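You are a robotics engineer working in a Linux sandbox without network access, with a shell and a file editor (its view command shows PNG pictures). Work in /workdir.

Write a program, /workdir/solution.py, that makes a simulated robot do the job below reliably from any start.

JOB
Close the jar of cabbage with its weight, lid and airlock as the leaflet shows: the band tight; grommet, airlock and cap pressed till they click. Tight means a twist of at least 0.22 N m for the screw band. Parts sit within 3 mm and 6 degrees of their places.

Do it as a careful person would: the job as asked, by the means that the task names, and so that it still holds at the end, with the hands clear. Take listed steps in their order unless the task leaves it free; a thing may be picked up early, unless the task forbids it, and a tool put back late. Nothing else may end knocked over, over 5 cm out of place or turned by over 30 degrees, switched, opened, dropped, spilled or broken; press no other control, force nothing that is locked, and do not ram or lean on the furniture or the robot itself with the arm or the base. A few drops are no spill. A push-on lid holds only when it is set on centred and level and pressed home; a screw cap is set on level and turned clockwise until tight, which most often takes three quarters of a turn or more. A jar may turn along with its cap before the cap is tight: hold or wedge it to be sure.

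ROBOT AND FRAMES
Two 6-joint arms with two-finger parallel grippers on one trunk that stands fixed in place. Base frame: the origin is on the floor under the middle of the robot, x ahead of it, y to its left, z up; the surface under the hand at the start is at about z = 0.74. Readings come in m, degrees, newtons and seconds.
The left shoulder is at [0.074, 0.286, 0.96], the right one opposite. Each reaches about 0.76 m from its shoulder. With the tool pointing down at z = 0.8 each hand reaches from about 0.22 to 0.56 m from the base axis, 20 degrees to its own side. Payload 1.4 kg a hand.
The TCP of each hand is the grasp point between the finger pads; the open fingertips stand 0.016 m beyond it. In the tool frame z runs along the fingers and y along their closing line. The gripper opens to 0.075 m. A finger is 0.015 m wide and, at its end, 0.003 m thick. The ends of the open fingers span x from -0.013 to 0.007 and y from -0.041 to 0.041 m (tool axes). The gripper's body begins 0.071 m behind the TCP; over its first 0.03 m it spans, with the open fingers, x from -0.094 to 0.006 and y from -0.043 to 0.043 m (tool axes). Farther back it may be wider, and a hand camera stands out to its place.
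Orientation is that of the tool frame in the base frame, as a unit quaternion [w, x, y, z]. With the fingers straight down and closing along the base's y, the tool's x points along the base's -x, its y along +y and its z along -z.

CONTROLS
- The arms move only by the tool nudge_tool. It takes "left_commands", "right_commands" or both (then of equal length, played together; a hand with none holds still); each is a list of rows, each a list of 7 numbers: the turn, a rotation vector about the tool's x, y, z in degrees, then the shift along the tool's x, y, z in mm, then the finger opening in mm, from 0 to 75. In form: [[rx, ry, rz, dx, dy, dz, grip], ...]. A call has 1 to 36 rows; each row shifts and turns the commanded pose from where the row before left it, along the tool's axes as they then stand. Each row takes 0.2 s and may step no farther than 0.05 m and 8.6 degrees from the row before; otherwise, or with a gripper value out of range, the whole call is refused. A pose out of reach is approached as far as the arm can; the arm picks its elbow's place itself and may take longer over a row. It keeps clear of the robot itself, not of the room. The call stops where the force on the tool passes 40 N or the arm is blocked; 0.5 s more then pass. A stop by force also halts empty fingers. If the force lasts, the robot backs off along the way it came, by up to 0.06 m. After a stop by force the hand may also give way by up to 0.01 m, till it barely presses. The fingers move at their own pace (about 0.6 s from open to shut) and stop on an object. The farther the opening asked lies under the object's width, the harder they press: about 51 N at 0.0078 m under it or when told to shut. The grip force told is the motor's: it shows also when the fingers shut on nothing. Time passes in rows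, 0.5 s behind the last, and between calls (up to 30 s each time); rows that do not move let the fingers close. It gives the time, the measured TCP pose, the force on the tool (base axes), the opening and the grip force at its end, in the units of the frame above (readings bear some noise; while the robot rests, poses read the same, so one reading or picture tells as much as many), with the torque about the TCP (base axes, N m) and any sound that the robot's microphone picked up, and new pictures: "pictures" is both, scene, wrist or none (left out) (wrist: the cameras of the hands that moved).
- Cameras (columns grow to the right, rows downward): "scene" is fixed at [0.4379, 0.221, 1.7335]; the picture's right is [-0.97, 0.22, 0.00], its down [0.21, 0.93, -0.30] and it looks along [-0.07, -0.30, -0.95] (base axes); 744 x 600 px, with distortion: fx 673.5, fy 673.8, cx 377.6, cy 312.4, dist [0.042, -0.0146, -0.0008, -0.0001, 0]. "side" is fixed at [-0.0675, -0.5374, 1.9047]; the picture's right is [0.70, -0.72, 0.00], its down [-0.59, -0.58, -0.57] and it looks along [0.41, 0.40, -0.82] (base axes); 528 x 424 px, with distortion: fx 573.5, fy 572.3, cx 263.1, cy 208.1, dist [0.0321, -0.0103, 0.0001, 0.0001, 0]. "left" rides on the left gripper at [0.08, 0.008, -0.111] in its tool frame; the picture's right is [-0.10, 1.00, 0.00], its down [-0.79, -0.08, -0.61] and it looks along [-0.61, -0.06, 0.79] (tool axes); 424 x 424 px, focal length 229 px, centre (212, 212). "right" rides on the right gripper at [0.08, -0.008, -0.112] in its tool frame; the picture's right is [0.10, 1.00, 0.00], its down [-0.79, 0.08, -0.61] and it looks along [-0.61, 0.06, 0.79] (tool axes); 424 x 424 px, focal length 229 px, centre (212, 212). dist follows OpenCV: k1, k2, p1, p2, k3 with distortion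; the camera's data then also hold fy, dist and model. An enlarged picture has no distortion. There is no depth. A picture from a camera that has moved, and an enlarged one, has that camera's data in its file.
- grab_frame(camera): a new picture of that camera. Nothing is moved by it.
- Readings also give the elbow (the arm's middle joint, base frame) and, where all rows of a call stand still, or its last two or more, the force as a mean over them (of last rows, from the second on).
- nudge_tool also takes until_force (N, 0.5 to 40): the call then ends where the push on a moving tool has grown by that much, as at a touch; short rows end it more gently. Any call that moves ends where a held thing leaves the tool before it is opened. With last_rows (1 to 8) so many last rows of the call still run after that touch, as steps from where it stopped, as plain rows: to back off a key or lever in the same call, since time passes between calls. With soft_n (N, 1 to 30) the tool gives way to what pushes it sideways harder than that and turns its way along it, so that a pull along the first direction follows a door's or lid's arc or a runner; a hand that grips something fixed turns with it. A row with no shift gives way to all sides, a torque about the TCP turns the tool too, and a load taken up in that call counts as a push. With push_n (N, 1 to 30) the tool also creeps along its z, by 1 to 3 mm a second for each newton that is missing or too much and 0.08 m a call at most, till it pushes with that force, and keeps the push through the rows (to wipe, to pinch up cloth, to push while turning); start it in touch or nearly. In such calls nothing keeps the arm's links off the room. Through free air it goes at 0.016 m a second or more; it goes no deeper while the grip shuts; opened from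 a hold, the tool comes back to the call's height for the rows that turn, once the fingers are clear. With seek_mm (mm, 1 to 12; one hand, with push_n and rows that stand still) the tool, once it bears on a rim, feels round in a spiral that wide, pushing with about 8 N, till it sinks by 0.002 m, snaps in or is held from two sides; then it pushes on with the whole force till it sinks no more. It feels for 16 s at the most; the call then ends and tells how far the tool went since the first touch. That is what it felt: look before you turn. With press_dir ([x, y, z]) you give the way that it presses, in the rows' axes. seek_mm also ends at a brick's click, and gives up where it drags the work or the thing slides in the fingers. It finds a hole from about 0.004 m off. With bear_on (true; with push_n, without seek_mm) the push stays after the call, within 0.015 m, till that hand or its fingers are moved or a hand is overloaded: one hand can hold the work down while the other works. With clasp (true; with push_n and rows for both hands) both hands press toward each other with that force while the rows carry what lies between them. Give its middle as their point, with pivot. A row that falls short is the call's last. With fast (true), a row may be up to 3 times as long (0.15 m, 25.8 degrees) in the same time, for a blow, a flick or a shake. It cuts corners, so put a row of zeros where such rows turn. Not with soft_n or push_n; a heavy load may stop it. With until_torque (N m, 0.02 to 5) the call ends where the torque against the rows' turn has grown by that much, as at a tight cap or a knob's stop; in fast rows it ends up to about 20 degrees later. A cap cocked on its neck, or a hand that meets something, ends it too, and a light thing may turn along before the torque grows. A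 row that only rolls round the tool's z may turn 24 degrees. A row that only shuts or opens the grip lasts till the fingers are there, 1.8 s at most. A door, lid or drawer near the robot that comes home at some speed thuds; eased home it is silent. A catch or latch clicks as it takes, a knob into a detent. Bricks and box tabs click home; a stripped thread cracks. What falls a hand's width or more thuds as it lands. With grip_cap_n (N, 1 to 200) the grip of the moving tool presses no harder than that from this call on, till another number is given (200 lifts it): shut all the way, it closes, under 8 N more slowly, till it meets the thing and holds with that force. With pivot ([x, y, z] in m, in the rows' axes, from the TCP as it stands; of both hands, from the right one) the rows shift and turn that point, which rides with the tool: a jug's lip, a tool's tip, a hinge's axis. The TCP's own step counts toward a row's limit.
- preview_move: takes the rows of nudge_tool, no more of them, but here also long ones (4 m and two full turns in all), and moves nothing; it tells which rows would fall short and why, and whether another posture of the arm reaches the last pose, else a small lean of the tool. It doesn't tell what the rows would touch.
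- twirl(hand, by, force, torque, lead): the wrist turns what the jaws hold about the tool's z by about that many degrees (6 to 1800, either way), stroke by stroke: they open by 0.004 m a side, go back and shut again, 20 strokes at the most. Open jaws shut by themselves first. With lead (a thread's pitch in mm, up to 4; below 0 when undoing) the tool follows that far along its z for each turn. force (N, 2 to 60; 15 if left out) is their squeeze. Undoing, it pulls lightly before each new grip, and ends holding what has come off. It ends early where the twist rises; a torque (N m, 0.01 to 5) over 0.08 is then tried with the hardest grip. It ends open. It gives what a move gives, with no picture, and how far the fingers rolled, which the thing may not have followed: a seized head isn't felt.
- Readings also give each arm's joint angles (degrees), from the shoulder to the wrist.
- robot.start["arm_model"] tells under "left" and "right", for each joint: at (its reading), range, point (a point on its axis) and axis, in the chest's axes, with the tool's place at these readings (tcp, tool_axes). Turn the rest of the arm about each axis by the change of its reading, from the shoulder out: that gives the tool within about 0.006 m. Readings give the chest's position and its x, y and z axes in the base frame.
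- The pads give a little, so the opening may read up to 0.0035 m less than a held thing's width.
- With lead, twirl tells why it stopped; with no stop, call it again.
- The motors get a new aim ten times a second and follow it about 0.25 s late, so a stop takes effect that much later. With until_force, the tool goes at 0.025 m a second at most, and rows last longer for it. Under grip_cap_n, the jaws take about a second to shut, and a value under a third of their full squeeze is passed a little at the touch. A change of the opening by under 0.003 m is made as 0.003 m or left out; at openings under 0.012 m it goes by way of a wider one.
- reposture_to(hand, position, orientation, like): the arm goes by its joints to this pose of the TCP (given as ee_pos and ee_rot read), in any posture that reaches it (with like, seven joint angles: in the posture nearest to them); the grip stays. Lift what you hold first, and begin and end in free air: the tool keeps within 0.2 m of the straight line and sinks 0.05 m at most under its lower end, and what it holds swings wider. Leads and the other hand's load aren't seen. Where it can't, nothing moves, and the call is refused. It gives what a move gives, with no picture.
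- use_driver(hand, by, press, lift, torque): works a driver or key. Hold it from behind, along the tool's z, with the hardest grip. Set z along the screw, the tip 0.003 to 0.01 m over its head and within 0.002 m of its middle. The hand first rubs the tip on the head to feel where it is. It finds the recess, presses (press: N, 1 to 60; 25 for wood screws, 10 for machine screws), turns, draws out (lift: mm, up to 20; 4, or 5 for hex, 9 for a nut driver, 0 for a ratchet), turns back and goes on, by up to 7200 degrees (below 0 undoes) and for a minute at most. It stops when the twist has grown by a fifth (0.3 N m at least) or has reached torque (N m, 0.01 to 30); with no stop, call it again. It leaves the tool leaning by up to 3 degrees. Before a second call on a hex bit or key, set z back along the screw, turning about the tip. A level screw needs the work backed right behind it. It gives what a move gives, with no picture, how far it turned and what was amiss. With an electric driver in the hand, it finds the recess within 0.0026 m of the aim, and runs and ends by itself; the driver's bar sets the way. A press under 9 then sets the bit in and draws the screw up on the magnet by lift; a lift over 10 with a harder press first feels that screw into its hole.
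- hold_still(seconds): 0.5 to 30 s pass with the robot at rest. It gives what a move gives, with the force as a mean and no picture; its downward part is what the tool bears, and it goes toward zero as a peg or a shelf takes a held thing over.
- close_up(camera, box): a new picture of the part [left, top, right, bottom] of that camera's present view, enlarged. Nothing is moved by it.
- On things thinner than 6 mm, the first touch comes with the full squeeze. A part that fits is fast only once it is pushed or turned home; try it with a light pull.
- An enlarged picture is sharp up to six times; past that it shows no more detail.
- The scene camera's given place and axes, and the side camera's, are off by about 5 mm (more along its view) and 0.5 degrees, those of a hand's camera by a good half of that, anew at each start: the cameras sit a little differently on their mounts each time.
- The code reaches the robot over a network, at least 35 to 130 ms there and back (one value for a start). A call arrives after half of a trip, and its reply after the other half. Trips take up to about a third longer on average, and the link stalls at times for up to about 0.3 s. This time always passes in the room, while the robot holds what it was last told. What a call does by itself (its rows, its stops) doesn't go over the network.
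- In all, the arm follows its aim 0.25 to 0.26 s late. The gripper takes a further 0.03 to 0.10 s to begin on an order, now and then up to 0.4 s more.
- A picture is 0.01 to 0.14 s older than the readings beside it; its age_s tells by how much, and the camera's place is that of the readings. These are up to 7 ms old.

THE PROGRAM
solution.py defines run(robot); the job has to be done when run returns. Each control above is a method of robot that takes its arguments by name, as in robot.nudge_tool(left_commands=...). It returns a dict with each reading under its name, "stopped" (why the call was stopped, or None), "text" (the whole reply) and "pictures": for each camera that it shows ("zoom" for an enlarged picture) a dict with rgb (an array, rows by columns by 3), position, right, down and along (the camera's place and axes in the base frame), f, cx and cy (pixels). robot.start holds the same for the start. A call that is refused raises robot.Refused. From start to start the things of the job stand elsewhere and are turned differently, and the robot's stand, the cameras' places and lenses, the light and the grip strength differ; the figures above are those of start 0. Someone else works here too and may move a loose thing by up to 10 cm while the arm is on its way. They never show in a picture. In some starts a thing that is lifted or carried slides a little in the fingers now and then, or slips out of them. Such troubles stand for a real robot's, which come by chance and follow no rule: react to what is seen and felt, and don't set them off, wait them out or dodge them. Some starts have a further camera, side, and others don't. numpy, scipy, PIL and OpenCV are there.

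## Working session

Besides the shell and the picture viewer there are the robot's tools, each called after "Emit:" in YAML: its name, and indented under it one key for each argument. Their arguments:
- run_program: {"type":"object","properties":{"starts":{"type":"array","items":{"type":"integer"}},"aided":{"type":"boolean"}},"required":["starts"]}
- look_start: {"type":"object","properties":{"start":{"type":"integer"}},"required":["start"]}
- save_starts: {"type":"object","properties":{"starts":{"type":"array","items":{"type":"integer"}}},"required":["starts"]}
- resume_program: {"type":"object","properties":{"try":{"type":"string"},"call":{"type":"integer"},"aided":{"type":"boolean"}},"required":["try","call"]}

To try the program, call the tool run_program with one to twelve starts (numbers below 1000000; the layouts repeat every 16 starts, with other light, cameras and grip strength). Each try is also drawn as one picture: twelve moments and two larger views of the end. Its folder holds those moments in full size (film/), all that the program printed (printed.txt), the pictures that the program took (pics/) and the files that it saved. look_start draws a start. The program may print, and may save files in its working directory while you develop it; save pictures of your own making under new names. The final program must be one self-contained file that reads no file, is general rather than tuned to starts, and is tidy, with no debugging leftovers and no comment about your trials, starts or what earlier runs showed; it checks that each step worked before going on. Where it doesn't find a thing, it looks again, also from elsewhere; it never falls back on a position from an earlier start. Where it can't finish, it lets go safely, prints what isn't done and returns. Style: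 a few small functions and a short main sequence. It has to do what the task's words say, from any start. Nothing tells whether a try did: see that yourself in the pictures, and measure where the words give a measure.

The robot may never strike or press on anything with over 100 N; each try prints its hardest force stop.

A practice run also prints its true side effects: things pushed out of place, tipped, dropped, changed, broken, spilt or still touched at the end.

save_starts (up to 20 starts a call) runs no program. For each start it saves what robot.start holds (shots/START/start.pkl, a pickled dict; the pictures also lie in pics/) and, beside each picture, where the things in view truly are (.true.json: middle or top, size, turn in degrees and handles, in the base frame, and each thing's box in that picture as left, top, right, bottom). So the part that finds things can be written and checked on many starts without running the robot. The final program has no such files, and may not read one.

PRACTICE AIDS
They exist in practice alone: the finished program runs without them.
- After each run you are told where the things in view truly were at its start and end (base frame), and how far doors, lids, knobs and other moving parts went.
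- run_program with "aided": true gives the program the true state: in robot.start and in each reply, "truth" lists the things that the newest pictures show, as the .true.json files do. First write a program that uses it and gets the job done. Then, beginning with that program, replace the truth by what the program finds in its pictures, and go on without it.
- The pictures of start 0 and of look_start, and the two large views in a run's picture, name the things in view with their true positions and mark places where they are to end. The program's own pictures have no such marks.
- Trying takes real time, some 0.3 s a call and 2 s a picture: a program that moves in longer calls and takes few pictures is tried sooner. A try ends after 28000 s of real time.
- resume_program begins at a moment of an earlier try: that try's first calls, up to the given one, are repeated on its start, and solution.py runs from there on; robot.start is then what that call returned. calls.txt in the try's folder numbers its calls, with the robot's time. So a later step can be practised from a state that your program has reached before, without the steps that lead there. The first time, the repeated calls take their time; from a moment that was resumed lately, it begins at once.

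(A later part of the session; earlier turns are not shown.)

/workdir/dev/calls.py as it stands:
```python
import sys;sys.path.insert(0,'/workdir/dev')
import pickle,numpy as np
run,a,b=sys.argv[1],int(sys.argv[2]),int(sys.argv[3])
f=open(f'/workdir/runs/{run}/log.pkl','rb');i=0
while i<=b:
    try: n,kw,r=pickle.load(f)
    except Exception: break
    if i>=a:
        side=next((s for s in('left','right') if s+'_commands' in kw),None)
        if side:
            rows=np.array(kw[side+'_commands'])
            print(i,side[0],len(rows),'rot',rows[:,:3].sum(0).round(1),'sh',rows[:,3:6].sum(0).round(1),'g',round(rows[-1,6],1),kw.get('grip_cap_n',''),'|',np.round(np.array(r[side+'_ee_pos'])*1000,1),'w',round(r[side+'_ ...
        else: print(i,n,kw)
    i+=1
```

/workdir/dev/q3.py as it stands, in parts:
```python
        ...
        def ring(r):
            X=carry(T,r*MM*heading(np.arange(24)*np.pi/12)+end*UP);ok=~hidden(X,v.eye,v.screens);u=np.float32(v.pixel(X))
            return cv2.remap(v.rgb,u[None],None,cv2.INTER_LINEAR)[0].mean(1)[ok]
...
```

```bash
cd /workdir && sed -n '/===== bell/,/===== cap/p' runs/065_start175/out.txt | grep -v 'register\|jar 0\|recognise' | cut -c1-170 | sed -n '1,22p'; sed -n '/===== bell/,/===== cap/p' runs/065_start175/out.txt | tail -5 | cut -c1-150; python3 dev/calls.py 065_start175 1146 1152 | cut -c1-175; sed -n '/===== grommet/,$p' runs/065_start173/out.txt | grep -v 'register\|jar 0\|recognise' | cut -c1-150 | grep -A3 -B3 "lowered" | head -12
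```

```text
===== bell 1081 cpu 333
  [1091] located bell [-164.8 -122.6   -0.1] t1 TRUE [-163. -123.    0.] t0
  [1091] plan right lean 24 w 22.0 [-0.26 -2.43 23.8 ] value 1.54 None
  [1096] aim bell 0.85 [-163.4 -118.6   -1.9] t1 TRUE [-163. -123.    0.] t0
  [1107] took bell width 20.9 12.5
  [1109]  thud
bell: DROP at [-0.09 -0.09  0.21]
  [1119]   measure bell [0.37, 0.44] moved [ 0.9 -3.6  4.2  0.8  0.1] at [  0.4  -3.7 203.5] t1 TRUE [-157. -221.   -6.] t89
bell: the bell is not seen on the jar
  [1130] located bell [-158.8 -221.6   -6.3] t89 TRUE [-157. -221.   -6.] t89
  [1130] NO PLAN
  [1130] pressing right lean 18 most 10
  [1133] aim bell 0.81 [-161.2 -222.5   -7.6] t89 TRUE [-157. -221.   -6.] t89
  [1150] lowered, left 21.5 [-1.8 -0.2 21.5  0.1  0.4 -0.1]
  [1151] STOPPED: stopped in row 1 (right hand): the force on the tool passed its limit at 50 N (the readings are from after the stop); the commanded pose is now the meas
bell: the bell was not found
  [1185]   measure bell [0.49, 0.41] moved [ 0.8 -3.5  1.8  1.1  0.3] at [  0.3  -3.6 201.1] t1 TRUE [-214. -198.   -5.] t89
bell: the bell is not seen on the jar
bell: the bell was not found
  [1213]   measure bell [0.57, 0.5] moved [ 4.8 -4.4 15.7  3.   1.7] at [  4.3  -4.5 215. ] t3 TRUE [-214. -198.   -5.] t89
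  [1213] INSPECT bell [ 6.5 42.7  3.4] TRUE [-214. -198.   -5.] t89
  [1213] NO PLAN
  [1590] register left 0.63 [-1.1 -1.6 -1.2] elbow 105
  [1591] register right 0.69 [ 0.6  0.  -1.9] elbow 123
  [1591]   measure bell [0.56, 0.51] moved [ 2.4  1.9 -3.  -2.2  4. ] at [  2.    1.8 196.3] t5 TRUE [-214. -198.   -5.] t89
  [1591] INSPECT bell [ 3.1 24.   4.6] TRUE [-214. -198.   -5.] t89
===== cap 1591 cpu 651
1146 r 1 rot [-0.1 -0.  -0. ] sh [0.6 1.  0.9] g 0.0  | [ 263.1 -302.3  776.5] w 0.0 10.7 [-0.8, 0.0, 2.5]  
1147 r 1 rot [ 0.1 -0.  -0.1] sh [ 0.3 -0.4  0.7] g 0.0  | [ 263.  -302.3  776.5] w 0.0 10.9 [-0.5, 0.2, 3.9]  
1148 r 1 rot [ 0.1 -0.  -0.1] sh [ 0.3 -0.3  0.6] g 0.0  | [ 263.1 -302.   776.5] w 0.0 11.4 [-2.3, -1.4, 5.5]  
1149 r 1 rot [ 0.1 -0.  -0. ] sh [ 0.1 -0.4  0.7] g 0.0  | [ 263.1 -302.3  776.4] w 0.0 11.6 [-1.0, -0.6, 7.6]  
1150 r 1 rot [-0.5 -0.1  0.2] sh [-1.4  2.7 -4.3] g 0.0  | [ 262.8 -302.5  776.6] w 0.0 11.1 [0.0, -1.1, 2.7]  
1151 r 1 rot [ 0.6  0.2 -0.1] sh [ 4.2 -4.6 -1. ] g 0.0  | [ 262.4 -301.5  777.6] w 0.0 0.1 [-0.6, -0.8, 0.6] stopped in row 1 (right hand): the force on the tool passed its l
1152 r 1 rot [-0.4  0.3 -0.3] sh [ 3.6  1.1 -1.1] g 0.0  | [ 262.5 -298.8  777.3] w 0.0 0.1 [0.1, -2.1, 0.3]  
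  [1506]   measure grommet [0.79, 0.77] moved [-0.7  1.2  0.2 -1.9  2.2] at [  0.3   0.5 181.1] t3 TRUE [  0.   0. 180.] t3
  [1519]   measure lid [0.28, 0.32] moved [-0.  -0.3  0.1  0.  -0.1] at [  0.2  -0.9 161.8] t1 TRUE [  0.  -1. 157.] t0
  [1519]   measure grommet [0.8, 0.8] moved [-0.1 -0.1  0.1  0.6  0.1] at [ -0.2  -0.6 182.8] t1 TRUE [  0.  -1. 182.] t1
  [1524] lowered, left -2.1 [-0.5  0.6 -2.1 -0.   0.2  0. ]
  [1529]   measure grommet [0.91, 0.92] moved [ 0.1 -0.  -4.2 -0.2  0. ] at [  0.2  -0.8 167.1] t0 TRUE [  0.  -1. 166.] t0
  [1529] INSPECT grommet [0.1 5.3 0.2] TRUE [  0.  -1. 166.] t0
  [1529] pressing right lean 28 most 29
  [1586] lowered, left 7.4 [ 0.3 -0.6  7.4 -0.  -0.  -0.1]
  [1592]  snap
  [1605]   measure grommet [0.9, 0.89] moved [-0.1 -0.1 -3.9 -0.4  0.3] at [  0.1  -0.9 165.8] t0 TRUE [  0.  -1. 166.] t0
grommet: the grommet is not seen on the jar
```

```bash
cd /workdir && awk '$1>=199 && $1<=207' runs/065_start173/bear.txt | cut -c1-120; grep -c "located ring.*t180" runs/065_start174/out.txt; grep "located ring" runs/065_start174/out.txt | grep -vc t180; cat dev/fake.py | head -40
```

```text
200 lower 0 True [ 0.1 -0.   4.2 -0.3  0.1  0.2] [-1.4, -0.5, 0.9] [0.01, 0.04, -0.02] 6.1 
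201 lower 0 True [ 0.7 -0.4  3.4 -0.2 -0.   0.1] [0.1, 0.7, 1.4] [0.0, 0.0, 0.02] 6.1 
202 lower 1 True [ 0.7 -0.1  2.  -0.  -0.4  0.2] [-1.2, 0.1, 4.6] [-0.08, -0.05, -0.11] 6.1 
203 lower 1 True [ 0.6 -0.   1.9 -0.  -0.4  0.2] [-1.2, 0.5, 3.5] [-0.12, -0.02, -0.05] 6.1 
204 lower 2 True [ 0.  -0.4  0.5 -0.  -0.1  0.3] [-1.6, -0.2, 3.7] [-0.01, 0.0, 0.0] 6.1 
205 lower 1.0 True [-0.2  0.4  0.9 -0.  -0.1  0.3] [-0.3, 0.4, 1.5] [0.02, -0.03, -0.01] 6.1 
19
1
"""Kinematic stand-in for the robot: catches plain coding errors before a run. usage: fake.py RUN (start pictures from that run)"""
import sys,os
exec(open('/workdir/dev/lib.py').read())
L=load(sys.argv[1]);os.makedirs('/tmp/fake',exist_ok=True);os.chdir('/tmp/fake')
class Replay:
    Refused=ValueError
    def __init__(s): s.start=L[0][2];s.k=0
    def __getattr__(s,name):
        def call(**kw):
            s.k+=1
            if s.k>=len(L) or L[s.k][0]!=name: raise SystemExit(f'replay ends at {s.k} {name}')
            return L[s.k][2]
        return call
g={};exec(compile(open('/workdir/solution.py').read(),'/workdir/solution.py','exec'),g);g['run'](Replay());print(open('out.txt').read())
```

```bash
cd /workdir; wc -l src/*.py; cat src/i_handle.py
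```

```text
  139 src/a_geom.py
  184 src/b_shapes.py
  179 src/c_view.py
   48 src/d_parts.py
  215 src/e_room.py
  284 src/f_arm.py
  147 src/g_plan.py
  188 src/h_find.py
  268 src/i_handle.py
  301 src/j_fasten.py
 1953 total


# ---------------------------------------------------------------- looking at the jar's top

def with_load(room, arm):
    return Room(room, **{arm.load.name: arm.pose() @ arm.load.pose}) if arm.load else room


def watch(arm, room, point):
    """Puts an arm's camera where it sees a point from the side of the other one's."""
    theirs = unit((point - arm.other.place()[:3, 3]) * [1, 1, 0])
    arm.grip = 0.075
    postures, sights = arm.vantages(room, point, [10, 20, 30], [0.24, 0.28, 0.33, 0.38])
    if not len(postures):
        raise Failed(f'the {arm.side} arm finds no place to watch from')
    distances = norm((arm.pose(postures) @ arm.mount)[:, :3, 3] - point)
    cost = (sights @ theirs) ** 2 + 2 * distances + 0.2 * postures[:, 4] ** 2 + np.abs(sights[:, 2] + 0.34)
    cost += 0.3 * arm.misgiving(postures)
    arm.travel(room, *postures[np.argsort(cost)[:40:8]])


def register(arm, room, reach, top):
    """A picture of the jar from its neck up to the height top, by which the arm's position is corrected."""
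    (stack, T), low = room.stack(), TABLE + 0.125
    view = arm.look(np.r_[T[:2, 3], (low + top) / 2], max(0.055, (top - low) / 2 + 0.008) + 0.5 * reach)
    view.screens += [(SHAPES[a.load.name], a.pose() @ a.load.pose) for a in (arm, arm.other) if a.load]
    depths = np.linspace(-1, 1, 7 if reach > 0.01 else 3) * reach
    tried = sweep(view, stack, [shifted(T, unit(T[:3, 3] - view.eye) * depth) for depth in depths], reach, 0.3)
    matches = [fit([view], stack, S, belief(0.005, 0.01)) for S in [T, *tried[:len(depths) // 2]]]
    match = max(matches, key=lambda m: m.evidence - 0.35 * norm((m.pose - T)[:3, 3]) / reach)
    if match.share < 0.38:
        raise Failed('the jar is not seen where it was')
    arm.shift = arm.shift + (T - match.pose)[:3, 3]
    view.camera = arm.place()
    return view


def measure(views, room, name, reach, turns=np.zeros((1, 3))):
    """The pose of a part on or over the jar that lies within reach of where it is thought to be, perhaps turned."""
    shape, T, matches = SHAPES[name], room[name], []
    for view in views:
        view.screens = [s for s in view.screens if isinstance(s[0], Fingers)]
        view.screens += [(SHAPES[other], room[other]) for other in room.stacked() if other != name]
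    if reach < 2 * MM:
        return fit(views, shape, T, belief([reach, reach, 0.3 * reach], 0.01, axis=T[:3, 2]), slack=MM)
    for T, distance, tried in ((T, reach / 4, turns[:1]), (T, reach, turns)):
        for view in views * 2:
            T = sweep(view, shape, [turned(T, turn, T[:3, 3]) for turn in tried], distance, 0.25)[0]
        T = fit(views, shape, T, belief(distance, 0.1, axis=T[:3, 2]), slack=2 * MM).pose
        matches.append(fit(views, shape, T, belief(distance, 0.1, axis=T[:3, 2]), slack=0.7 * MM))
    return max(matches, key=lambda match: match.evidence)


def off_seat(room, name):
    """How far a part is beside its seat (mm), how high its foot is (mm), and its tilt (degrees)."""
    offset = (room[name] - seat_pose(room, name, 0))[:3, 3] / MM
    return norm(offset[:2]), offset[2], angle(room[name][:3, 2], UP) / RAD


def seated(room, name):
    """Whether a part is in its seat, though perhaps not yet pressed or screwed home."""
    if name not in room.stacked():
        return False
    (aside, height, tilt), seat, play = off_seat(room, name), SEATS[name], 2 if name == 'bell' else 1
    return aside < 3 * play and tilt < 6 * play and height < min(seat.entered, seat.home + 9)


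def inspect(cell, name, height, reach):
    """Measures how a part sits on the jar, both hands' cameras being in place; forgets it if it isn't seen there."""
    base = SEATS[name].base
    if base in PRESSED:
        cell.room[base] = seat_pose(cell.room, base, SEATS[base].home)
    room = Room(cell.room, **{name: seat_pose(cell.room, name, height)})
    cell.room.pop(name, None)
    views = [register(arm, room, reach, room.stack()[1][2, 3] + 0.03) for arm in cell.arms]
    match = measure(views, room, name, 10 * MM, np.r_[[[0, 0, 0]], 0.2 * heading(np.arange(6) * np.pi / 3)])
    if match.share < 0.5 or (match.pose - seat_pose(room, name, SEATS[name].home))[2, 3] < -3 * MM:
        raise Failed(f'the {name} is not seen on the jar')
    cell.room[name] = match.pose


def gather(cell):
    """Brings both hands' cameras to the jar's top."""
    for arm in cell.arms:
        watch(arm, cell.room, cell.room.stack()[1][:3, 3])


# ---------------------------------------------------------------- taking a part and putting it down

def nearest_spin(T, G, tool):
    """The tool pose with the grasp G on a part at T, spun about the part's axis so as to be nearest to a given one."""
    M = G[:3, :3] @ tool[:3, :3].T @ T[:3, :3]
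    return T @ frame(rot(UP * np.arctan2(M[0, 1] - M[1, 0], M[0, 0] + M[1, 1]))) @ G


def aim_at(arm, room, name):
    """Corrects the arm's pose and the part's by pictures from the hand."""
    if name in room.stacked():
        return register(arm, room, 0.018, mouth(room, name)[2] + 0.01)
    arm.find_itself(room)
    view, shape = arm.look_at(room, name, 0.02), SHAPES[name]
    T = room.rested(name, sweep(view, shape, [room[name]], 0.015, 0.3)[0], view.eye)
    match = fit([view], shape, T, belief([0.005, 0.005, 0.002], 0.02, axis=T[:3, 2]))
    if match.share < 0.45:
        raise Failed(f'the {name} is not where it was')
    room[name] = match.pose


def reach_for(room, name, move):
    """Puts the open fingers around a part; gives the tool's pose."""
    arm, tool = move.arm, room[name] @ move.pick
    arm.other.park(room)
    arm.grip = move.opening
    arm.travel(room, arm.solve(backed(tool, 0.06)))
    aim_at(arm, room, name)
    tool = nearest_spin(room[name], move.pick, tool)
    arm.settle(backed(tool, 0.025), 1.5 * MM)
    arm.settle(backed(tool, 0.003), 1.5 * MM)
    arm.settle(tool, tries=4, push=4)
    return tool


def take(room, name, move):
    arm, tool = move.arm, reach_for(room, name, move)
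    arm.set_grip(max(move.width - 0.005, 0), SQUEEZE[name])
    arm.play([arm.aim] * 2)
    if not arm.gripping or arm.width > move.width + 0.003:
        arm.set_grip(move.opening)
        raise Failed(f'the fingers did not get the {name}')
    arm.load = Load(name, np.linalg.inv(move.pick), move.width, move.opening)
    del room[name]
    arm.glide(shifted(tool, 0.04 * UP))


def held_way(arm):
    return Grasps(spun(np.linalg.inv(arm.load.pose))[None], np.array([arm.load.width]), np.array([arm.load.opening]), None)


def lower(arm, T, guided=0.0):
    """Lowers the tool to T, or till a light push moves it no farther; the last stretch may be guided. Gives what is left."""
    force, left = 0, (arm.pose() - T)[2, 3]
    while left > 0.5 * MM and force < 6:
        if not arm.bear([T], force, arm.tip, min(left, 3 * MM)):
            raise Failed(f'the {arm.side} hand could not be lowered')
        before, left = left, (arm.pose() - T)[2, 3]
        arm.correct((0.5 if left > guided else 0.15) * difference(T, arm.pose()) * [1, 1, 0, 0.5, 0.5, 0.5])
        force += before - left < MM
    arm.bear([T], force / 2, arm.tip)
    return (arm.pose() - T)[2, 3]


def let_go(arm, room):
    """Opens the fingers, a little higher up if they are hemmed in, and backs off."""
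    load, grip = arm.load, arm.grip
    room[load.name], arm.load = arm.pose() @ load.pose, None
    arm.set_grip(load.opening)
    if arm.width < load.opening - 4 * MM:
        arm.set_grip(grip)
        arm.settle(shifted(arm.pose(), 0.008 * UP), 2 * MM)
        arm.set_grip(load.opening)
    arm.relax()
    arm.glide(backed(arm.goal, 0.06))


def set_down(arm, room, places):
    """Sets the held part down in the handiest of some poses; tells whether any was within reach."""
    way = held_way(arm)
    values = np.array([rate([arm], room, way, T)[0, 0] - norm((T - arm.pose())[:2, 3]) for T in places])
    if not np.isfinite(values).any():
        return False
    place, spin = np.unravel_index(values.argmax(), values.shape)
    tool = places[place] @ way.poses[0, spin]
    arm.travel(room, arm.solve(shifted(tool, 0.04 * UP)))
    arm.find_itself(room)
    arm.settle(shifted(tool, 0.008 * UP), 1.5 * MM)
    lower(arm, shifted(tool, -0.002 * UP), 0.005)
    arm.relax()
    let_go(arm, room)
    return True


def put_aside(arm, room):
    """Sets the held part down wherever it can be: at rest if possible, else tilted and low over the ground."""
    name = arm.load.name
    for tilts, drop in ((None, 0), (None, 0.01), ([25, 50], 0.005), ([25, 50, 75, 110, 145], 0.025)):
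        if set_down(arm, room, rests(room, name, tilts, drop)):
            return
    raise Failed(f'there is no place to set the {name} down')


# ---------------------------------------------------------------- bringing a part to its seat

def sight(arm, room, reach):
    """Measures where the held part is with respect to its seat, looking again more widely if need be."""
    name, base = arm.load.name, SEATS[arm.load.name].base
    for reach in (reach, 0.012):
        views = [register(a, room, reach, mouth(with_load(room, arm), name)[2]) for a in (arm, arm.other)]
        if base != 'jar':
            room[base] = measure(views, with_load(room, arm), base, MM).pose
        match = measure(views, with_load(room, arm), name, reach, np.outer([0, -0.12, 0.12, -0.25, 0.25], arm.pose()[:3, 1]))
        if match.share > 0.45:
            arm.load = arm.load._replace(pose=np.linalg.inv(arm.pose()) @ match.pose)
            return
    raise Failed(f'the {name} is not seen in the fingers')


def over(arm, room, height):
    """The tool pose at which the held part is upright over its seat, its foot at this height."""
    return nearest_spin(seat_pose(room, arm.load.name, height), np.linalg.inv(arm.load.pose), arm.goal)


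def line_up(arm, room):
    """Brings the held part over its seat, and the other hand's camera beside it."""
    name, way = arm.load.name, held_way(arm)
    values = rate_seat([arm], room, way, name)[0, 0]
    spins = [spin for spin in np.argsort(-values) if values[spin] > -np.inf]
    arm.travel(room, *arm.solve(seat_pose(room, name, SEATS[name].touch + 15) @ way.poses[0, spins[:9:3]]))
    register(arm, room, 0.018, mouth(with_load(room, arm), name)[2])
    watch(arm.other, with_load(room, arm), mouth(room, SEATS[name].base))
    sight(arm, room, 0.018)
    arm.settle(over(arm, room, SEATS[name].touch + 10), 1.5 * MM)


def centre(arm, room, height):
    """Moves and measures till the held part is upright over its seat."""
    for _ in range(6):
        arm.settle(over(arm, room, height), 0.7 * MM)
        sight(arm, room, 0.005)
        error = difference(over(arm, room, 0), arm.pose())
        if norm(error[:2]) < 0.7 * MM and norm(error[3:5]) < 1.5 * RAD:
            return


def lowest_release(arm, room):
    """The least height of the held part at which the open fingers keep well clear of the seat."""
    seat, hand = SEATS[arm.load.name], hand_balls(arm.load.opening)
    heights = np.arange(seat.release, seat.entered - 2)
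    gaps = [(room.gap(carry(over(arm, room, height), hand[:, :3])) - hand[:, 3]).min() for height in heights]
    return heights[np.argmax(np.minimum(gaps, 4 * MM))]


def insert(arm, room):
    """Lowers the held part into its seat and lets it go there; the bell, which nothing guides, is centred once more."""
    name, seat = arm.load.name, SEATS[arm.load.name]
    for _ in range(3):
        centre(arm, room, seat.touch + 5)
        release = lowest_release(arm, room) if name == 'bell' else seat.release
        left = lower(arm, over(arm, room, release), (seat.touch - release) * MM)
        if release + left / MM < seat.entered:
            if name == 'bell':
                centre(arm, room, release)
            return let_go(arm, room)
        arm.glide(over(arm, room, seat.touch + 10))
    raise Failed(f'the {name} does not go in')


def deliver(cell, arm):
    """Puts the held part into its seat; after a mishap that leaves it in the fingers, looks round and tries once more."""
    try:
        line_up(arm, cell.room)
        insert(arm, cell.room)
    except Failed as mishap:
        if not (arm.load and arm.gripping):
            raise
        cell.pause(mishap)
        take_stock(cell)
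        line_up(arm, cell.room)
        insert(arm, cell.room)
```

```bash
cd /workdir; cat src/j_fasten.py
```

```text
# ---------------------------------------------------------------- pressing and screwing home

# the opening, how far the fingertips reach down into the body, the least, best and greatest lean, and the count of clicks
# when the part is home; the body is pressed by its tube, and through the bell if it comes loose later
Touch = namedtuple('Touch', 'opening depth leans clicks', defaults=[0])
TOUCHES = {'grommet': Touch(0.013, 0, (7.5, 18, 50), 1), 'body': Touch(0, 0.018, (20, 28, 45), 2),
           'bell': Touch(0, 0.015, (27, 32, 37), 2), 'cap': Touch(0.008, 0, (7.5, 18, 50), 3)}
TAPER = np.array([0.51, 0, 0.86])  # from the middle of the shut fingers to their tips


def pressing_pose(arms, room, top, touch, shift=0.02 * UP):
    """The arm and the tool pose, free also when shifted, that can press hardest at or under a point, and that force."""
    az, lean = (v.ravel() for v in np.meshgrid(np.arange(-180, 180, 5) * RAD, np.arange(touch.leans[0], touch.leans[2] + 1, 2.5)))
    R, options = leaning(az, lean * RAD), []
    poses, hand = frame(R, top - R @ (FINGERTIPS - touch.depth * TAPER)), hand_balls(touch.opening)
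    both = np.array([poses, shifted(poses, shift + touch.depth * UP)])
    free = (room.gap(carry(both, hand[:, :3])) - hand[:, 3]).min((0, 2)) > 0
    for arm in arms:
        q = arm.solve(both)
        force = np.minimum(arm.strength(q[0], top), 34 if touch.clicks else 10)
        spare = np.minimum(arm.leeway(q), 4 * arm.elbow_room(room, q)).min(0)
        value = force - np.interp(lean, touch.leans, [3, 0, 8]) + 30 * np.minimum(spare, 0.12) - 5 * arm.misgiving(q[0])
        options += [(value[i], arm, poses[i], force[i]) for i in np.flatnonzero(free & (spare > 2 * RAD))]
    if not options:
        raise Failed('no fingertip gets there')
    return max(options, key=lambda option: option[0])[1:]


def poise(arm, room, tool, touch):
    """Brings the fingertips to just over the jar's top, checking their place on the way; gives a pose to go back to."""
    above = [shifted(tool, UP * (touch.depth + gap)) for gap in (0.02, 0.005, 0.004)]
    arm.other.park(room)
    arm.grip = touch.opening
    arm.travel(room, arm.solve(above[0]))
    for T, reach in zip(above, (0.015, 0.005, 0.003)):
        arm.settle(T)
        register(arm, room, reach, carry(tool, FINGERTIPS)[2] + touch.depth + 0.02)
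    arm.settle(above[-1], 0.6 * MM)
    if touch.depth:
        arm.settle(shifted(tool, 0.007 * UP), MM, 4, push=4)
    return above[0]


def press_home(cell, name):
    """Presses a part down with the fingertips, harder and harder, till it clicks."""
    room, touch, rim = cell.room, TOUCHES[name], 'body' if name == 'bell' else name
    top = mouth(room, rim)
    arm, tool, most = pressing_pose(cell.arms, room.without(name).without(rim), top, touch)
    above = poise(arm, room, tool, touch)
    lower(arm, shifted(tool, -0.008 * UP))
    for force in np.arange(6, min(1.5 * most, 37), 2):
        height = (arm.pose() - tool)[2, 3]
        missed = height < -0.015 or force == 8 and height > 0.005
        if cell.clicks >= touch.clicks or missed or not arm.bear([tool] * 2, force, top):
            break
    arm.relax()
    arm.set_grip(0)
    arm.settle(above, 4 * MM)
    if cell.clicks < touch.clicks:
        raise Failed(f'the {name} did not click')


def draw_along(arm, way):
    """Draws the fingertips along a level way till they get there, slip off or meet something, and lifts them."""
    start, lead, done = arm.pose(), arm.lead, np.zeros(3)
    for _ in range(40):
        T = shifted(start, way * np.clip((done @ unit(way) + 5 * MM) / norm(way), 0, 1))
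        borne, done = arm.bear([T], 3.5, arm.tip), (arm.pose() - start)[:3, 3]
        if not borne or norm(arm.reply[arm.side + '_force']) > 13 or done[2] < -5 * MM or norm((done - way)[:2]) < norm(way) / 4:
            break
        arm.correct(0.5 * difference(T, arm.pose()) * [1, 1, 0, 0.5, 0.5, 0.5])
    end, arm.lead = arm.pose(), lead
    arm.bear([end], 3, arm.tip)
    arm.settle(shifted(end, 0.03 * UP), 4 * MM)
    return done * [1, 1, 0]


def bell_astray(room):
    """Whether the bell hangs so far aside or askew that, the doubt of the measure counted in, it may be out of its place."""
    return norm((room['bell'] - room['body'])[:2, 3]) > 1.8 * MM or off_seat(room, 'bell')[2] > 4


def centre_bell(cell):
    """Slides the bell, which hangs loose in the body, toward the middle of its tube."""
    room, touch = cell.room, TOUCHES['bell']
    way = 1.4 * (mouth(room, 'body') - mouth(room, 'bell')) * [1, 1, 0]
    arm, tool, _ = pressing_pose(cell.arms, room.without('bell').without('body'), mouth(room, 'body') - way / 2, touch)
    poise(arm, room, tool, touch)
    arm.settle(shifted(tool, 0.004 * UP), 0.5 * MM, 6, push=4)
    for force in np.arange(0.5, 5, 0.5):
        if (arm.pose() - tool)[2, 3] > 0.7 * MM:
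            arm.bear([tool], force, arm.tip, MM)
    draw_along(arm, way)


def ways_out(arms, room, name):
    """The level shifts that a part can make without meeting anything, those that lead to the most grasps first."""
    T, others, options = room[name], room.without(name), []
    hull = carry(T, SHAPES[name].hull) + 3 * MM * UP
    for way in 0.04 * heading(np.arange(16) * np.pi / 8):
        gap = others.gap(hull + np.linspace(0.2, 1, 5)[:, None, None] * way).min()
        counts = [np.isfinite(rate(arms, others, grasps(name), shifted(T, far * way))).sum() for far in (0.6, 1, 2)]
        value = np.log1p(counts).sum() - 20 * norm((T[:3, 3] + way)[:2] - [0.4, 0]) + 2000 * min(gap, 0)
        options += [(value, way)] * bool(gap > -6 * MM)
    return [way for _, way in sorted(options, key=lambda option: -option[0])]


def drag(cell, name):
    """Draws a part that can't be grasped into the open, with the fingertips resting on it or in it."""
    room, middle = cell.room, cell.room[name][:3, 3]
    top = np.r_[middle[:2], carry(room[name], SHAPES[name].hull)[:, 2].max()]
    for way in ways_out(cell.arms, room, name):
        with suppress(Failed):
            arm, tool, _ = pressing_pose(cell.arms, room.without(name), top, Touch(0, 0, (5, 18, 70)), way)
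            arm.other.park(room)
            arm.grip = 0
            arm.travel(room, *arm.solve(np.array([shifted(tool, 0.04 * UP), backed(tool, 0.05)])))
            break
    else:
        raise Failed(f'no hand gets at the {name}')
    aim_at(arm, room, name)
    tool = shifted(tool, room[name][:3, 3] - middle)
    arm.settle(shifted(tool, 0.005 * UP), push=4)
    lower(arm, shifted(tool, -0.02 * UP))
    room[name] = shifted(room[name], 0.7 * draw_along(arm, way))
    cell.forget_mishaps()


def longest_stroke(arms, room):
    """The grasp with which the band can be turned farthest while pressed down, and by how many radians."""
    ways, T, options = grasps('band'), seat_pose(room, 'band', SEATS['band'].home + 2), []
    wanted = (ways.merit > -0.6) & (ways.poses[:, 0, 2, 2] < -0.6)
    for arm, values in zip(arms, rate(arms, room.without('band'), ways, T, wanted)):
        q = arm.solve(T @ ways.poses)
        good = (values > -np.inf) & (arm.leeway(q) > 4 * RAD) & (arm.strength(q, T[:3, 3]) > 22)
        good &= np.abs(q - np.roll(q, 1, 1)).max(2) < 1
        runs = np.cumprod([np.roll(good, k, 1) for k in range(18)], 0).sum(0)
        value = np.minimum(runs, 13) + 5 * ways.merit[:, None]
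        w, spin = np.unravel_index(value.argmax(), value.shape)
        options.append((Move(value[w, spin], arm, ways.width[w], ways.opening[w], ways.poses[w, spin], None), runs[w, spin] - 1))
    move, steps = max(options, key=lambda option: option[0].value)
    if steps < 2:
        raise Failed('no hand can turn the band')
    return move, steps * 12 * RAD


def tight(twists):
    """Whether the twists read so far show 0.22 N m, with a margin for the wrist's friction."""
    return np.clip(np.subtract(twists, 0.3), 0, 0.06).sum() > 0.11


def turn_stroke(arm, start, axis, stroke, twists):
    """Turns the gripped band clockwise, pressing down so that the jar stays, and notes the twists. Gives the angle turned."""
    for turn in np.arange(0, stroke + 1e-6, 6 * RAD)[1:]:
        borne = arm.bear([turned(start, -turn * UP, axis)], 20 if max(twists) > 0.2 else 16, axis)
        twists.append(arm.reply[arm.side + '_ft_torque'][2] * borne)
        if not borne or tight(twists) or (arm.pose() - start)[2, 3] < -0.015:
            break
    return turn


def screw_band(cell):
    """Turns the band stroke by stroke till it is tight, following the jar if that creeps."""
    room = cell.room
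    move, stroke = longest_stroke(cell.arms, room)
    arm, axis, total, twists = move.arm, room['band'][:3, 3], 0, [0]
    room['band'] = frame(p=axis)
    start = reach_for(room, 'band', move)
    lowest = start[2, 3] - (off_seat(room, 'band')[1] - SEATS['band'].home) * MM
    while total < 5 * np.pi:
        arm.set_grip(0, 200)
        if abs(arm.width - move.width) > 0.005:
            break
        turn = turn_stroke(arm, start, axis, stroke, twists)
        arm.relax()
        creep = (arm.pose() - turned(start, -turn * UP, axis))[:3, 3] * [1, 1, 0]
        arm.set_grip(move.opening)
        if norm(creep) > 3 * MM:
            start, axis = shifted(start, creep), axis + creep
            room.update({name: shifted(room[name], creep) for name in room.stacked()})
        if tight(twists):
            return arm.glide(backed(arm.goal, 0.04))
        total += turn
        start = shifted(start, -UP * min(turn / (2 * np.pi) * 4 * MM, max(start[2, 3] - lowest, 0)))
        arm.move(arm.solve(np.array([turned(start, -a * UP, axis) for a in np.linspace(turn, 0, 12)])) + arm.lead)
        arm.settle(start, 1.2 * MM, 4)
    arm.set_grip(move.opening)
    raise Failed('the band does not get tight')


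# ---------------------------------------------------------------- the job

def prepare(cell):
    """Finds the things and the errors of the arms' readings, starting afresh after a mishap."""
    for _ in range(3):
        try:
            survey(cell)
            for arm in cell.arms:
                warm_up(arm, cell.room)
            return
        except cell.troubles as mishap:
            cell.pause(mishap)
    raise Failed('the things could not be made out')


def look_for(cell, name):
    """Finds a part: on the jar, unless it is known to be elsewhere, and then on the table."""
    take_stock(cell)
    if name not in cell.room or name in cell.room.stacked():
        gather(cell)
        try:
            return inspect(cell, name, SEATS[name].home, 0.018)
        except Failed as mishap:
            cell.pause(mishap)
    locate(cell, name)


def work_on(cell, name, goes_left):
    """Takes a part as far toward its place as one go allows; tells whether it is home."""
    room, seat = cell.room, SEATS[name]
    look_for(cell, name)
    if not seated(room, name):
        move = plan(cell.arms, room, name)
        if move is None or name not in room.stacked() and move.arm.misgiving(move.arm.solve(room[name] @ move.pick)) > 2.5:
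            drag(cell, name)
            return False
        take(room, name, move)
        if move.place is not None:
            set_down(move.arm, room, [move.place])
            return False
        deliver(cell, move.arm)
        inspect(cell, name, min(seat.release, seat.home + 5) if name in ('band', *PRESSED) else seat.home, 0.006)
    if not seated(room, name):
        raise Failed(f'the {name} sits askew')
    if name == 'bell' and goes_left > 8 and bell_astray(room):
        centre_bell(cell)
        return False
    if name == 'bell' and cell.clicks < TOUCHES[name].clicks:
        press_home(cell, name)
        return False
    if name in ('band', *PRESSED):
        screw_band(cell) if name == 'band' else press_home(cell, name)
        take_stock(cell)
        gather(cell)
        inspect(cell, name, seat.home, 0.018)
        if not seated(room, name) or off_seat(room, name)[1] > seat.home + 2.5:
            raise Failed(f'the {name} is not home')
    return True


def free_hands(cell):
    """Notes a part that has slipped out, and sets down one that is still held."""
    room = cell.room
    for arm in cell.arms:
        if arm.load and not arm.gripping:
            name = arm.load.name
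            if name in with_load(room, arm).stacked():
                room[name] = seat_pose(room, name, SEATS[name].home)
            arm.load = None
    for arm in cell.arms:
        if arm.load:
            take_stock(cell)
            put_aside(arm, room)


def install(cell, name):
    """Works on a part till it is home, starting afresh after each mishap."""
    cell.part = name
    cell.forget_mishaps()
    for goes_left in range(20, 0, -1):
        try:
            free_hands(cell)
            if work_on(cell, name, goes_left):
                return
        except cell.troubles as mishap:
            cell.pause(mishap)
    raise Failed(f'the {name} could not be put in place')


def withdraw(cell):
    """Lets go of what is held and takes the hands away, as far as that can be done."""
    for step in (free_hands, Cell.park):
        try:
            step(cell)
        except cell.troubles as mishap:
            print(mishap)


def run(robot):
    cell, left = Cell(robot), list(PARTS)
    try:
        prepare(cell)
        for name in PARTS:
            install(cell, name)
            left.remove(name)
        print('the jar is closed')
    except cell.troubles as reason:
        print(f'{reason}; not done: {", ".join(left)}')
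    withdraw(cell)
```

```bash
cd /workdir; cat src/h_find.py src/d_parts.py; cat dev/mk.sh dev/sum.sh
```

```text
# ---------------------------------------------------------------- finding the things

class Cell:
    """The robot's arms and fixed cameras, and what they know of the room."""

    def __init__(self, robot):
        self.arms, self.room = [Arm(robot, side) for side in SIDES], Room()
        self.arms[0].other, self.arms[1].other = self.arms[::-1]
        self.cameras = [Camera(robot, name) for name in ('scene', 'side') if name in robot.start['pictures']]
        self.scene, self.part = self.cameras[0], PARTS[0]
        self.troubles = Failed, robot.Refused, ValueError  # the last from a fit or a choice with nothing to go on

    @property
    def clicks(self):
        """How many parts have been heard to click in and not out again."""
        return sum(arm.clicks for arm in self.arms)

    def pause(self, mishap):
        """Reports a mishap, takes the strain off the arms and notes the postures they were in."""
        print(f'{self.part}: {mishap}')
        for arm in self.arms:
            arm.relax()
            arm.mishaps.append(arm.joints)

    def forget_mishaps(self):
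        for arm in self.arms:
            arm.mishaps.clear()

    def park(self):
        for arm in sorted(self.arms, key=lambda arm: arm.load is not None):
            arm.park(self.room)


def candidates(camera, room, name, overview):
    """The poses of a thing at the spots where its colour shows, the best first."""
    matches = []
    for spot in islice(spots(overview, room, name), 5):
        if camera.sees(spot) and all(norm(spot - m.pose[:3, 3]) > 1.3 * SHAPES[name].size or m.share < 0.5 for m in matches):
            matches.append(recognise([camera.look(spot, max(0.06, 1.3 * SHAPES[name].size))], room, name, spot)[0])
            if matches[-1].share > 0.7 or name in ('leaflet', 'jar'):
                break
    return [match.pose for match in sorted(matches, key=lambda match: -match.evidence) if match.share > 0.25]


def find(cell, name, overview):
    """The pose of a large thing, by the scene camera or else by another."""
    for camera in cell.cameras:
        for T in candidates(camera, cell.room, name, overview if camera is cell.scene else camera.look()):
            return T
    raise Failed(f'the {name} was not found')


def survey(cell):
    """Finds the boards, by them the scene camera's errors, and then all the other things."""
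    room, scene = cell.room, cell.scene
    cell.park()
    overview = scene.look()
    for name in BOARDS:
        room[name] = find(cell, name, overview)
    sight = np.mean([unit(room[name][:3, 3] - overview.eye) for name in BOARDS], 0)
    error = sight / sight[2] * np.average([TABLE + Board.height / 2 - room[name][2, 3] for name in BOARDS], weights=[2, 1])
    scene.gains, scene.shift = scene.gains * balance(overview, room), scene.shift + error
    overview = scene.look()
    for name in BOARDS:
        room[name] = room.rested(name, shifted(room[name], error), overview.eye)
    for name in ('leaflet', 'jar'):
        room[name] = find(cell, name, overview)
    for name in ('cap', 'bell', 'ring', 'band', 'lid', 'weight', 'body', 'grommet'):
        room.update({name: T for T in candidates(scene, room, name, overview)[:1]})


def warm_up(arm, room):
    """Finds the errors of an arm's readings by looking at the boards from several postures."""
    arm.find_fingers()
    near, far = sorted(room.ground().values(), key=lambda T: -T[1, 3] * SIDES[arm.side])
    for board, dip, distance, swing in ((near, 55, 0.38, 0), (near, 40, 0.3, 35), (far, 45, 0.34, 0), (near, 55, 0.28, -25)):
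        postures, sights = arm.vantages(room, board[:3, 3], dip + np.array([-10, 0, 10]), [distance, distance + 0.05])
        if len(postures):
            wish = rot(swing * RAD * UP) @ unit((board[:3, 3] - shoulder(arm.side)) * [1, 1, 0]) - UP * np.tan(dip * RAD)
            arm.travel(room, postures[np.argmax(sights @ wish)])
            arm.find_itself(room)
    arm.park(room)


def match_jar(camera, room, spot, reach):
    """The jar, with what is on it, near a spot."""
    stack, T = room.stack()
    T = shifted(T, (spot - T[:3, 3]) * [1, 1, 0])
    view = camera.look(T[:3, 3] - 0.04 * UP, 0.115)
    seen = view.at_height(view.pixel(sweep(view, stack, [T], reach)[0][:3, 3]), T[2, 3])
    return fit([view], stack, frame(p=seen), belief([0.02, 0.02, 1e-3], 1e-4), slack=2 * MM)


def follow_jar(cell):
    """Looks whether the jar stands where it did; else finds it again, with or without the part in work on it."""
    room, part = cell.room, cell.part
    names, match = room.stacked(), match_jar(cell.scene, room, room['jar'][:3, 3], 0.012)
    states = room.without(part), Room(room, **{part: seat_pose(room, part, SEATS[part].home)})
    for camera, enough in zip(cell.cameras, (0.45, 0.35)):
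        if match.share < enough:
            places = islice(spots(camera.look(), room.ground(), 'jar'), 2)
            others = [match_jar(camera, state, spot, 0.04) for spot, state in product(places, states)]
            match = max([match, *others], key=lambda m: m.evidence)
    if match.share < 0.3:
        raise Failed('the jar was not found')
    shift = (match.pose - room['jar'])[:3, 3] * [1, 1, 0]
    room.update({name: shifted(room[name], shift) for name in names})


def take_stock(cell):
    """Clears the cameras' sight and looks whether the jar or a board has been moved."""
    room = cell.room
    cell.park()
    follow_jar(cell)
    overview = cell.scene.look()
    overview.screens = [(SHAPES[name], room[name]) for name in room.stacked()]
    for name in BOARDS:
        if judge(overview, SHAPES[name], room[name])[0] < 0.4:
            room[name] = room.rested(name, find(cell, name, overview), overview.eye)


def look_closely(cell, name, views):
    """A picture of a part from near by, from a side that the other views don't show; None if no hand gets near."""
    room, options = cell.room, []
    point = room[name][:3, 3]
    seen_from = unit(point - np.array([view.eye for view in views]))
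    for arm in cell.arms:
        postures, sights = arm.vantages(room, point, [30, 42, 55], [0.2, 0.25])
        rays = point - sights[:, None] * np.arange(0.03, 0.2, 0.01)[:, None]
        unhindered = np.minimum(room.without(name).gap(rays).min(1) / SHAPES[name].size, 0.8)
        value = 2 * unhindered - (sights @ seen_from.T).max(1) - 3 * norm((arm.pose(postures) @ arm.mount)[:, :3, 3] - point)
        value += 0.7 * np.abs(sights @ room[name][:3, 2]) * (name == 'bell')
        options += [(v, arm, q) for v, q in zip(value - 0.4 * postures[:, 4] ** 2 - abs(point[1] - shoulder(arm.side)[1]), postures)]
    if not options:
        return None
    options.sort(key=lambda option: -option[0])
    arm = options[0][1]
    arm.other.park(room)
    arm.travel(room, *[q for _, holder, q in options if holder is arm][:30:6])
    arm.find_itself(room)
    return arm.look_at(room, name, 0.025)


def examine(cell, name):
    """Looks at a part from more and more sides till it is clear how it lies; tells whether it is there at all."""
    room = cell.room
    cell.park()
    views = [cell.scene.look_at(room, name, 0.025)]
    for enough in (0.42 if name == 'body' else 0.55, 0.35, 0.35):
        views.append(look_closely(cell, name, views))
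        if views[-1] is None:
            return len(views) > 2
        best, *others = recognise(views, room, name, room[name][:3, 3])
        if best.share < enough:
            return len(views) > 2
        if best.evidence < 0.35 * len(views):
            return False
        room[name] = best.pose
        if all(m.evidence < best.evidence - 1.5 for m in others if angle(m.pose[:3, 2], best.pose[:3, 2]) > 25 * RAD):
            break
    return True


def guesses(cell, name):
    """Where a part may be: where it was, then wherever the fixed cameras and the hands' cameras show its colour."""
    room = cell.room
    if name in room:
        yield room[name]
    for camera in cell.cameras:
        cell.park()
        yield from candidates(camera, room.fixtures(), name, camera.look())[:3]
    for arm, y in product(cell.arms, (0.35, 0.1)):
        postures, sights = arm.vantages(room, np.array([0.45, y * SIDES[arm.side], TABLE]), [55, 65], [0.38, 0.44])
        if len(postures):
            arm.other.park(room)
            arm.travel(room, postures[sights[:, 0].argmax()])
            yield from candidates(arm, room.fixtures(), name, arm.look())[:2]


def locate(cell, name):
    for T in guesses(cell, name):
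        cell.room[name] = T
        if cell.scene.sees(T[:3, 3]) and examine(cell, name):
            return
        del cell.room[name]
    raise Failed(f'the {name} was not found')
# ---------------------------------------------------------------- the things of the job

SHAPES = {
    'jar': Turned([(0, 0, -1), (48, 0, 0), (48, 87, 0), (47, 95, 0), (43.8, 102.7, 0), (38.4, 109, 0), (32.4, 113.5, 0),
                   (26, 117.4, 0.8), (26, 162, 0.25), (22.3, 162, -1), (43.8, 80, 0), (43.7, 87, 0), (42.7, 94, 0), (40, 100.5, 0),
                   (35.5, 105.8, 0), (29.8, 110.2, 0), (21.8, 115, 0), (21.8, 138.3, 1), (0, 138.3, -1)],
                  [(48, 0, 113), (28, 113, 158, 22.3), (26, 158, 162, 22.3)],
                  [(0, 0), (43.5, 0), (43, 90), (39.5, 100.5), (33, 107.5), (21.5, 115), (21.5, 138), (0, 138)]),
    'weight': Turned([(0, 0, 0), (18.6, 0, 0), (20.1, 0.6, 0), (21, 2, 0), (21, 9.3, 0), (20.1, 10.7, 0), (18.6, 11.2, 0),
                      (7, 11.2, 0.4), (7, 19.6, 0), (6.4, 20.8, 0), (5, 21.3, 0), (0, 21.3, 0)], [(21, 0, 11), (7, 11, 21)]),
    'ring': Turned([(19, 0, 0.7), (20.1, 0, 0.7), (21.5, 5, 0.3), (26, 5, 0.7), (26, 9, 0.7), (19, 9, 0.7)],
                   [(21.5, 0, 5, 19), (26, 5, 9, 19)]),
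    'lid': Turned([(8, 0, 0.7), (17, 0, 0.7), (18, 5, 0.3), (26, 5, 0.7), (26, 6.9, 0.7), (12.5, 6.9, 0.5),
                   (12.5, 15.9, 0.7), (8, 15.9, 0.7)], [(18, 0, 5), (26, 5, 7), (12.5, 7, 16)]),
    'band': Turned([(27.9, 0, 0.7), (30, 0, 0.7), (30, 17, 0), (29.1, 21, 0.7), (21.1, 21, 0.7), (21.1, 18, 0.7),
                    (27.5, 18, 0.1)], [(30, 0, 21)]),
    'grommet': Turned([(4.7, 0, 0.7), (6.25, 0, 0.7), (7.1, 2.9, 0), (7.1, 8, 0.3), (10.55, 8, 0.7), (10.55, 17, 0.7),
                       (5.85, 17, 0.7)], [(7, 0, 8), (10.5, 8, 17)]),
    'body': Turned([(0, 0, 0), (3.1, 0, 0.3), (4.4, 1.8, 0), (4.4, 14, 0.3), (12, 14, 0.6), (17, 20, 0.7), (17, 74, 0.5),
                    (14.2, 74, 0.5), (14.2, 20, -1), (3.9, 20, 0), (3.9, 53.4, 0), (2.8, 56, 0.8), (0, 56, 0)],
                   [(4.5, 0, 14), (14, 14, 17), (17, 17, 74)],
                   [(0, 0), (3.1, 0), (4.4, 1.8), (4.4, 14), (12, 14), (17, 20), (3.9, 20), (3.9, 53.4), (2.8, 56), (0, 56)]),
    'bell': Turned([(9, 0, 0.7), (11, 0, 0.7), (11, 30, 0), (10.85, 31.7, 0.3), (9.6, 32, 0), (0, 32, 0), (0, 30, 0),
                    (9, 30, 0)], [(11, 0, 32)]),
    'cap': Turned([(18.4, 0, 0.7), (20.5, 0, 0.7), (20.5, 11, 0), (20.3, 12.1, 0.7), (0, 12.1, 0), (0, 9, 0),
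                   (17.5, 9, 0.2)], [(20.5, 0, 12)]),
    'lid board': Board(0.18), 'airlock board': Board(0.14), 'leaflet': Leaflet()}

PARTS = ['weight', 'ring', 'lid', 'band', 'grommet', 'body', 'bell', 'cap']
PRESSED = ['grommet', 'body', 'cap']
BOARDS = ['lid board', 'airlock board']
RESTS = {'weight': [0, 143, 180], 'ring': [0, 180], 'lid': [0, 180], 'band': [0, 90, 180], 'grommet': [0, 63, 90, 180],
         'body': [0, 90, 180], 'bell': [0, 90, 180], 'cap': [0, 90, 180]}  # tilts at which they lie on the flat
WOOD = np.array([210, 183, 143])
COLOURS = {  # from shade to glare, in a light in which the boards look like WOOD
    'jar': [(70, 35, 52), (135, 70, 105), (200, 150, 178)],
    'weight': [(150, 135, 105), (205, 190, 155), (223, 207, 176), (232, 224, 208)],
    'ring': [(150, 65, 22), (205, 105, 45), (227, 143, 83), (228, 175, 135)],
    'lid': [(70, 68, 66), (140, 136, 130), (231, 226, 216), (250, 250, 250)],
    'band': [(80, 60, 18), (128, 98, 29), (200, 165, 70), (233, 221, 177)],
    'grommet': [(20, 18, 17), (45, 42, 40), (100, 94, 88)],
    'body': [(120, 128, 128), (166, 176, 173), (235, 235, 232)],
    'bell': [(35, 65, 100), (81, 131, 174), (125, 167, 192), (174, 195, 210)],
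    'cap': [(130, 25, 20), (196, 59, 42), (225, 129, 119), (230, 175, 168)],
    'leaflet': [(150, 148, 142), (235, 231, 222)],
    **dict.fromkeys(BOARDS, [(70, 52, 32), (150, 125, 90), WOOD, (226, 206, 175)])}


#!/bin/bash
# usage: mk.sh probe.py  -> solution.py = src + probe + wrapper
cd /workdir; cat src/*.py $@ dev/wrap.py > solution.py; python3 -m py_compile solution.py
#!/bin/bash
# usage: sum.sh 032  -> one summary per run
for d in /workdir/runs/$1_start*; do echo "## $(basename $d): $(grep -v '^  \[' $d/out.txt | sed -e 's/===== \([a-z]*\) \([0-9]*\) cpu.*/[\1 \2]/' | cut -c1-160 | tr '\n' ' ')"; grep -E 'STOPPED|thud|crack' $d/out.txt | cut -c1-150 | head -8; done
```

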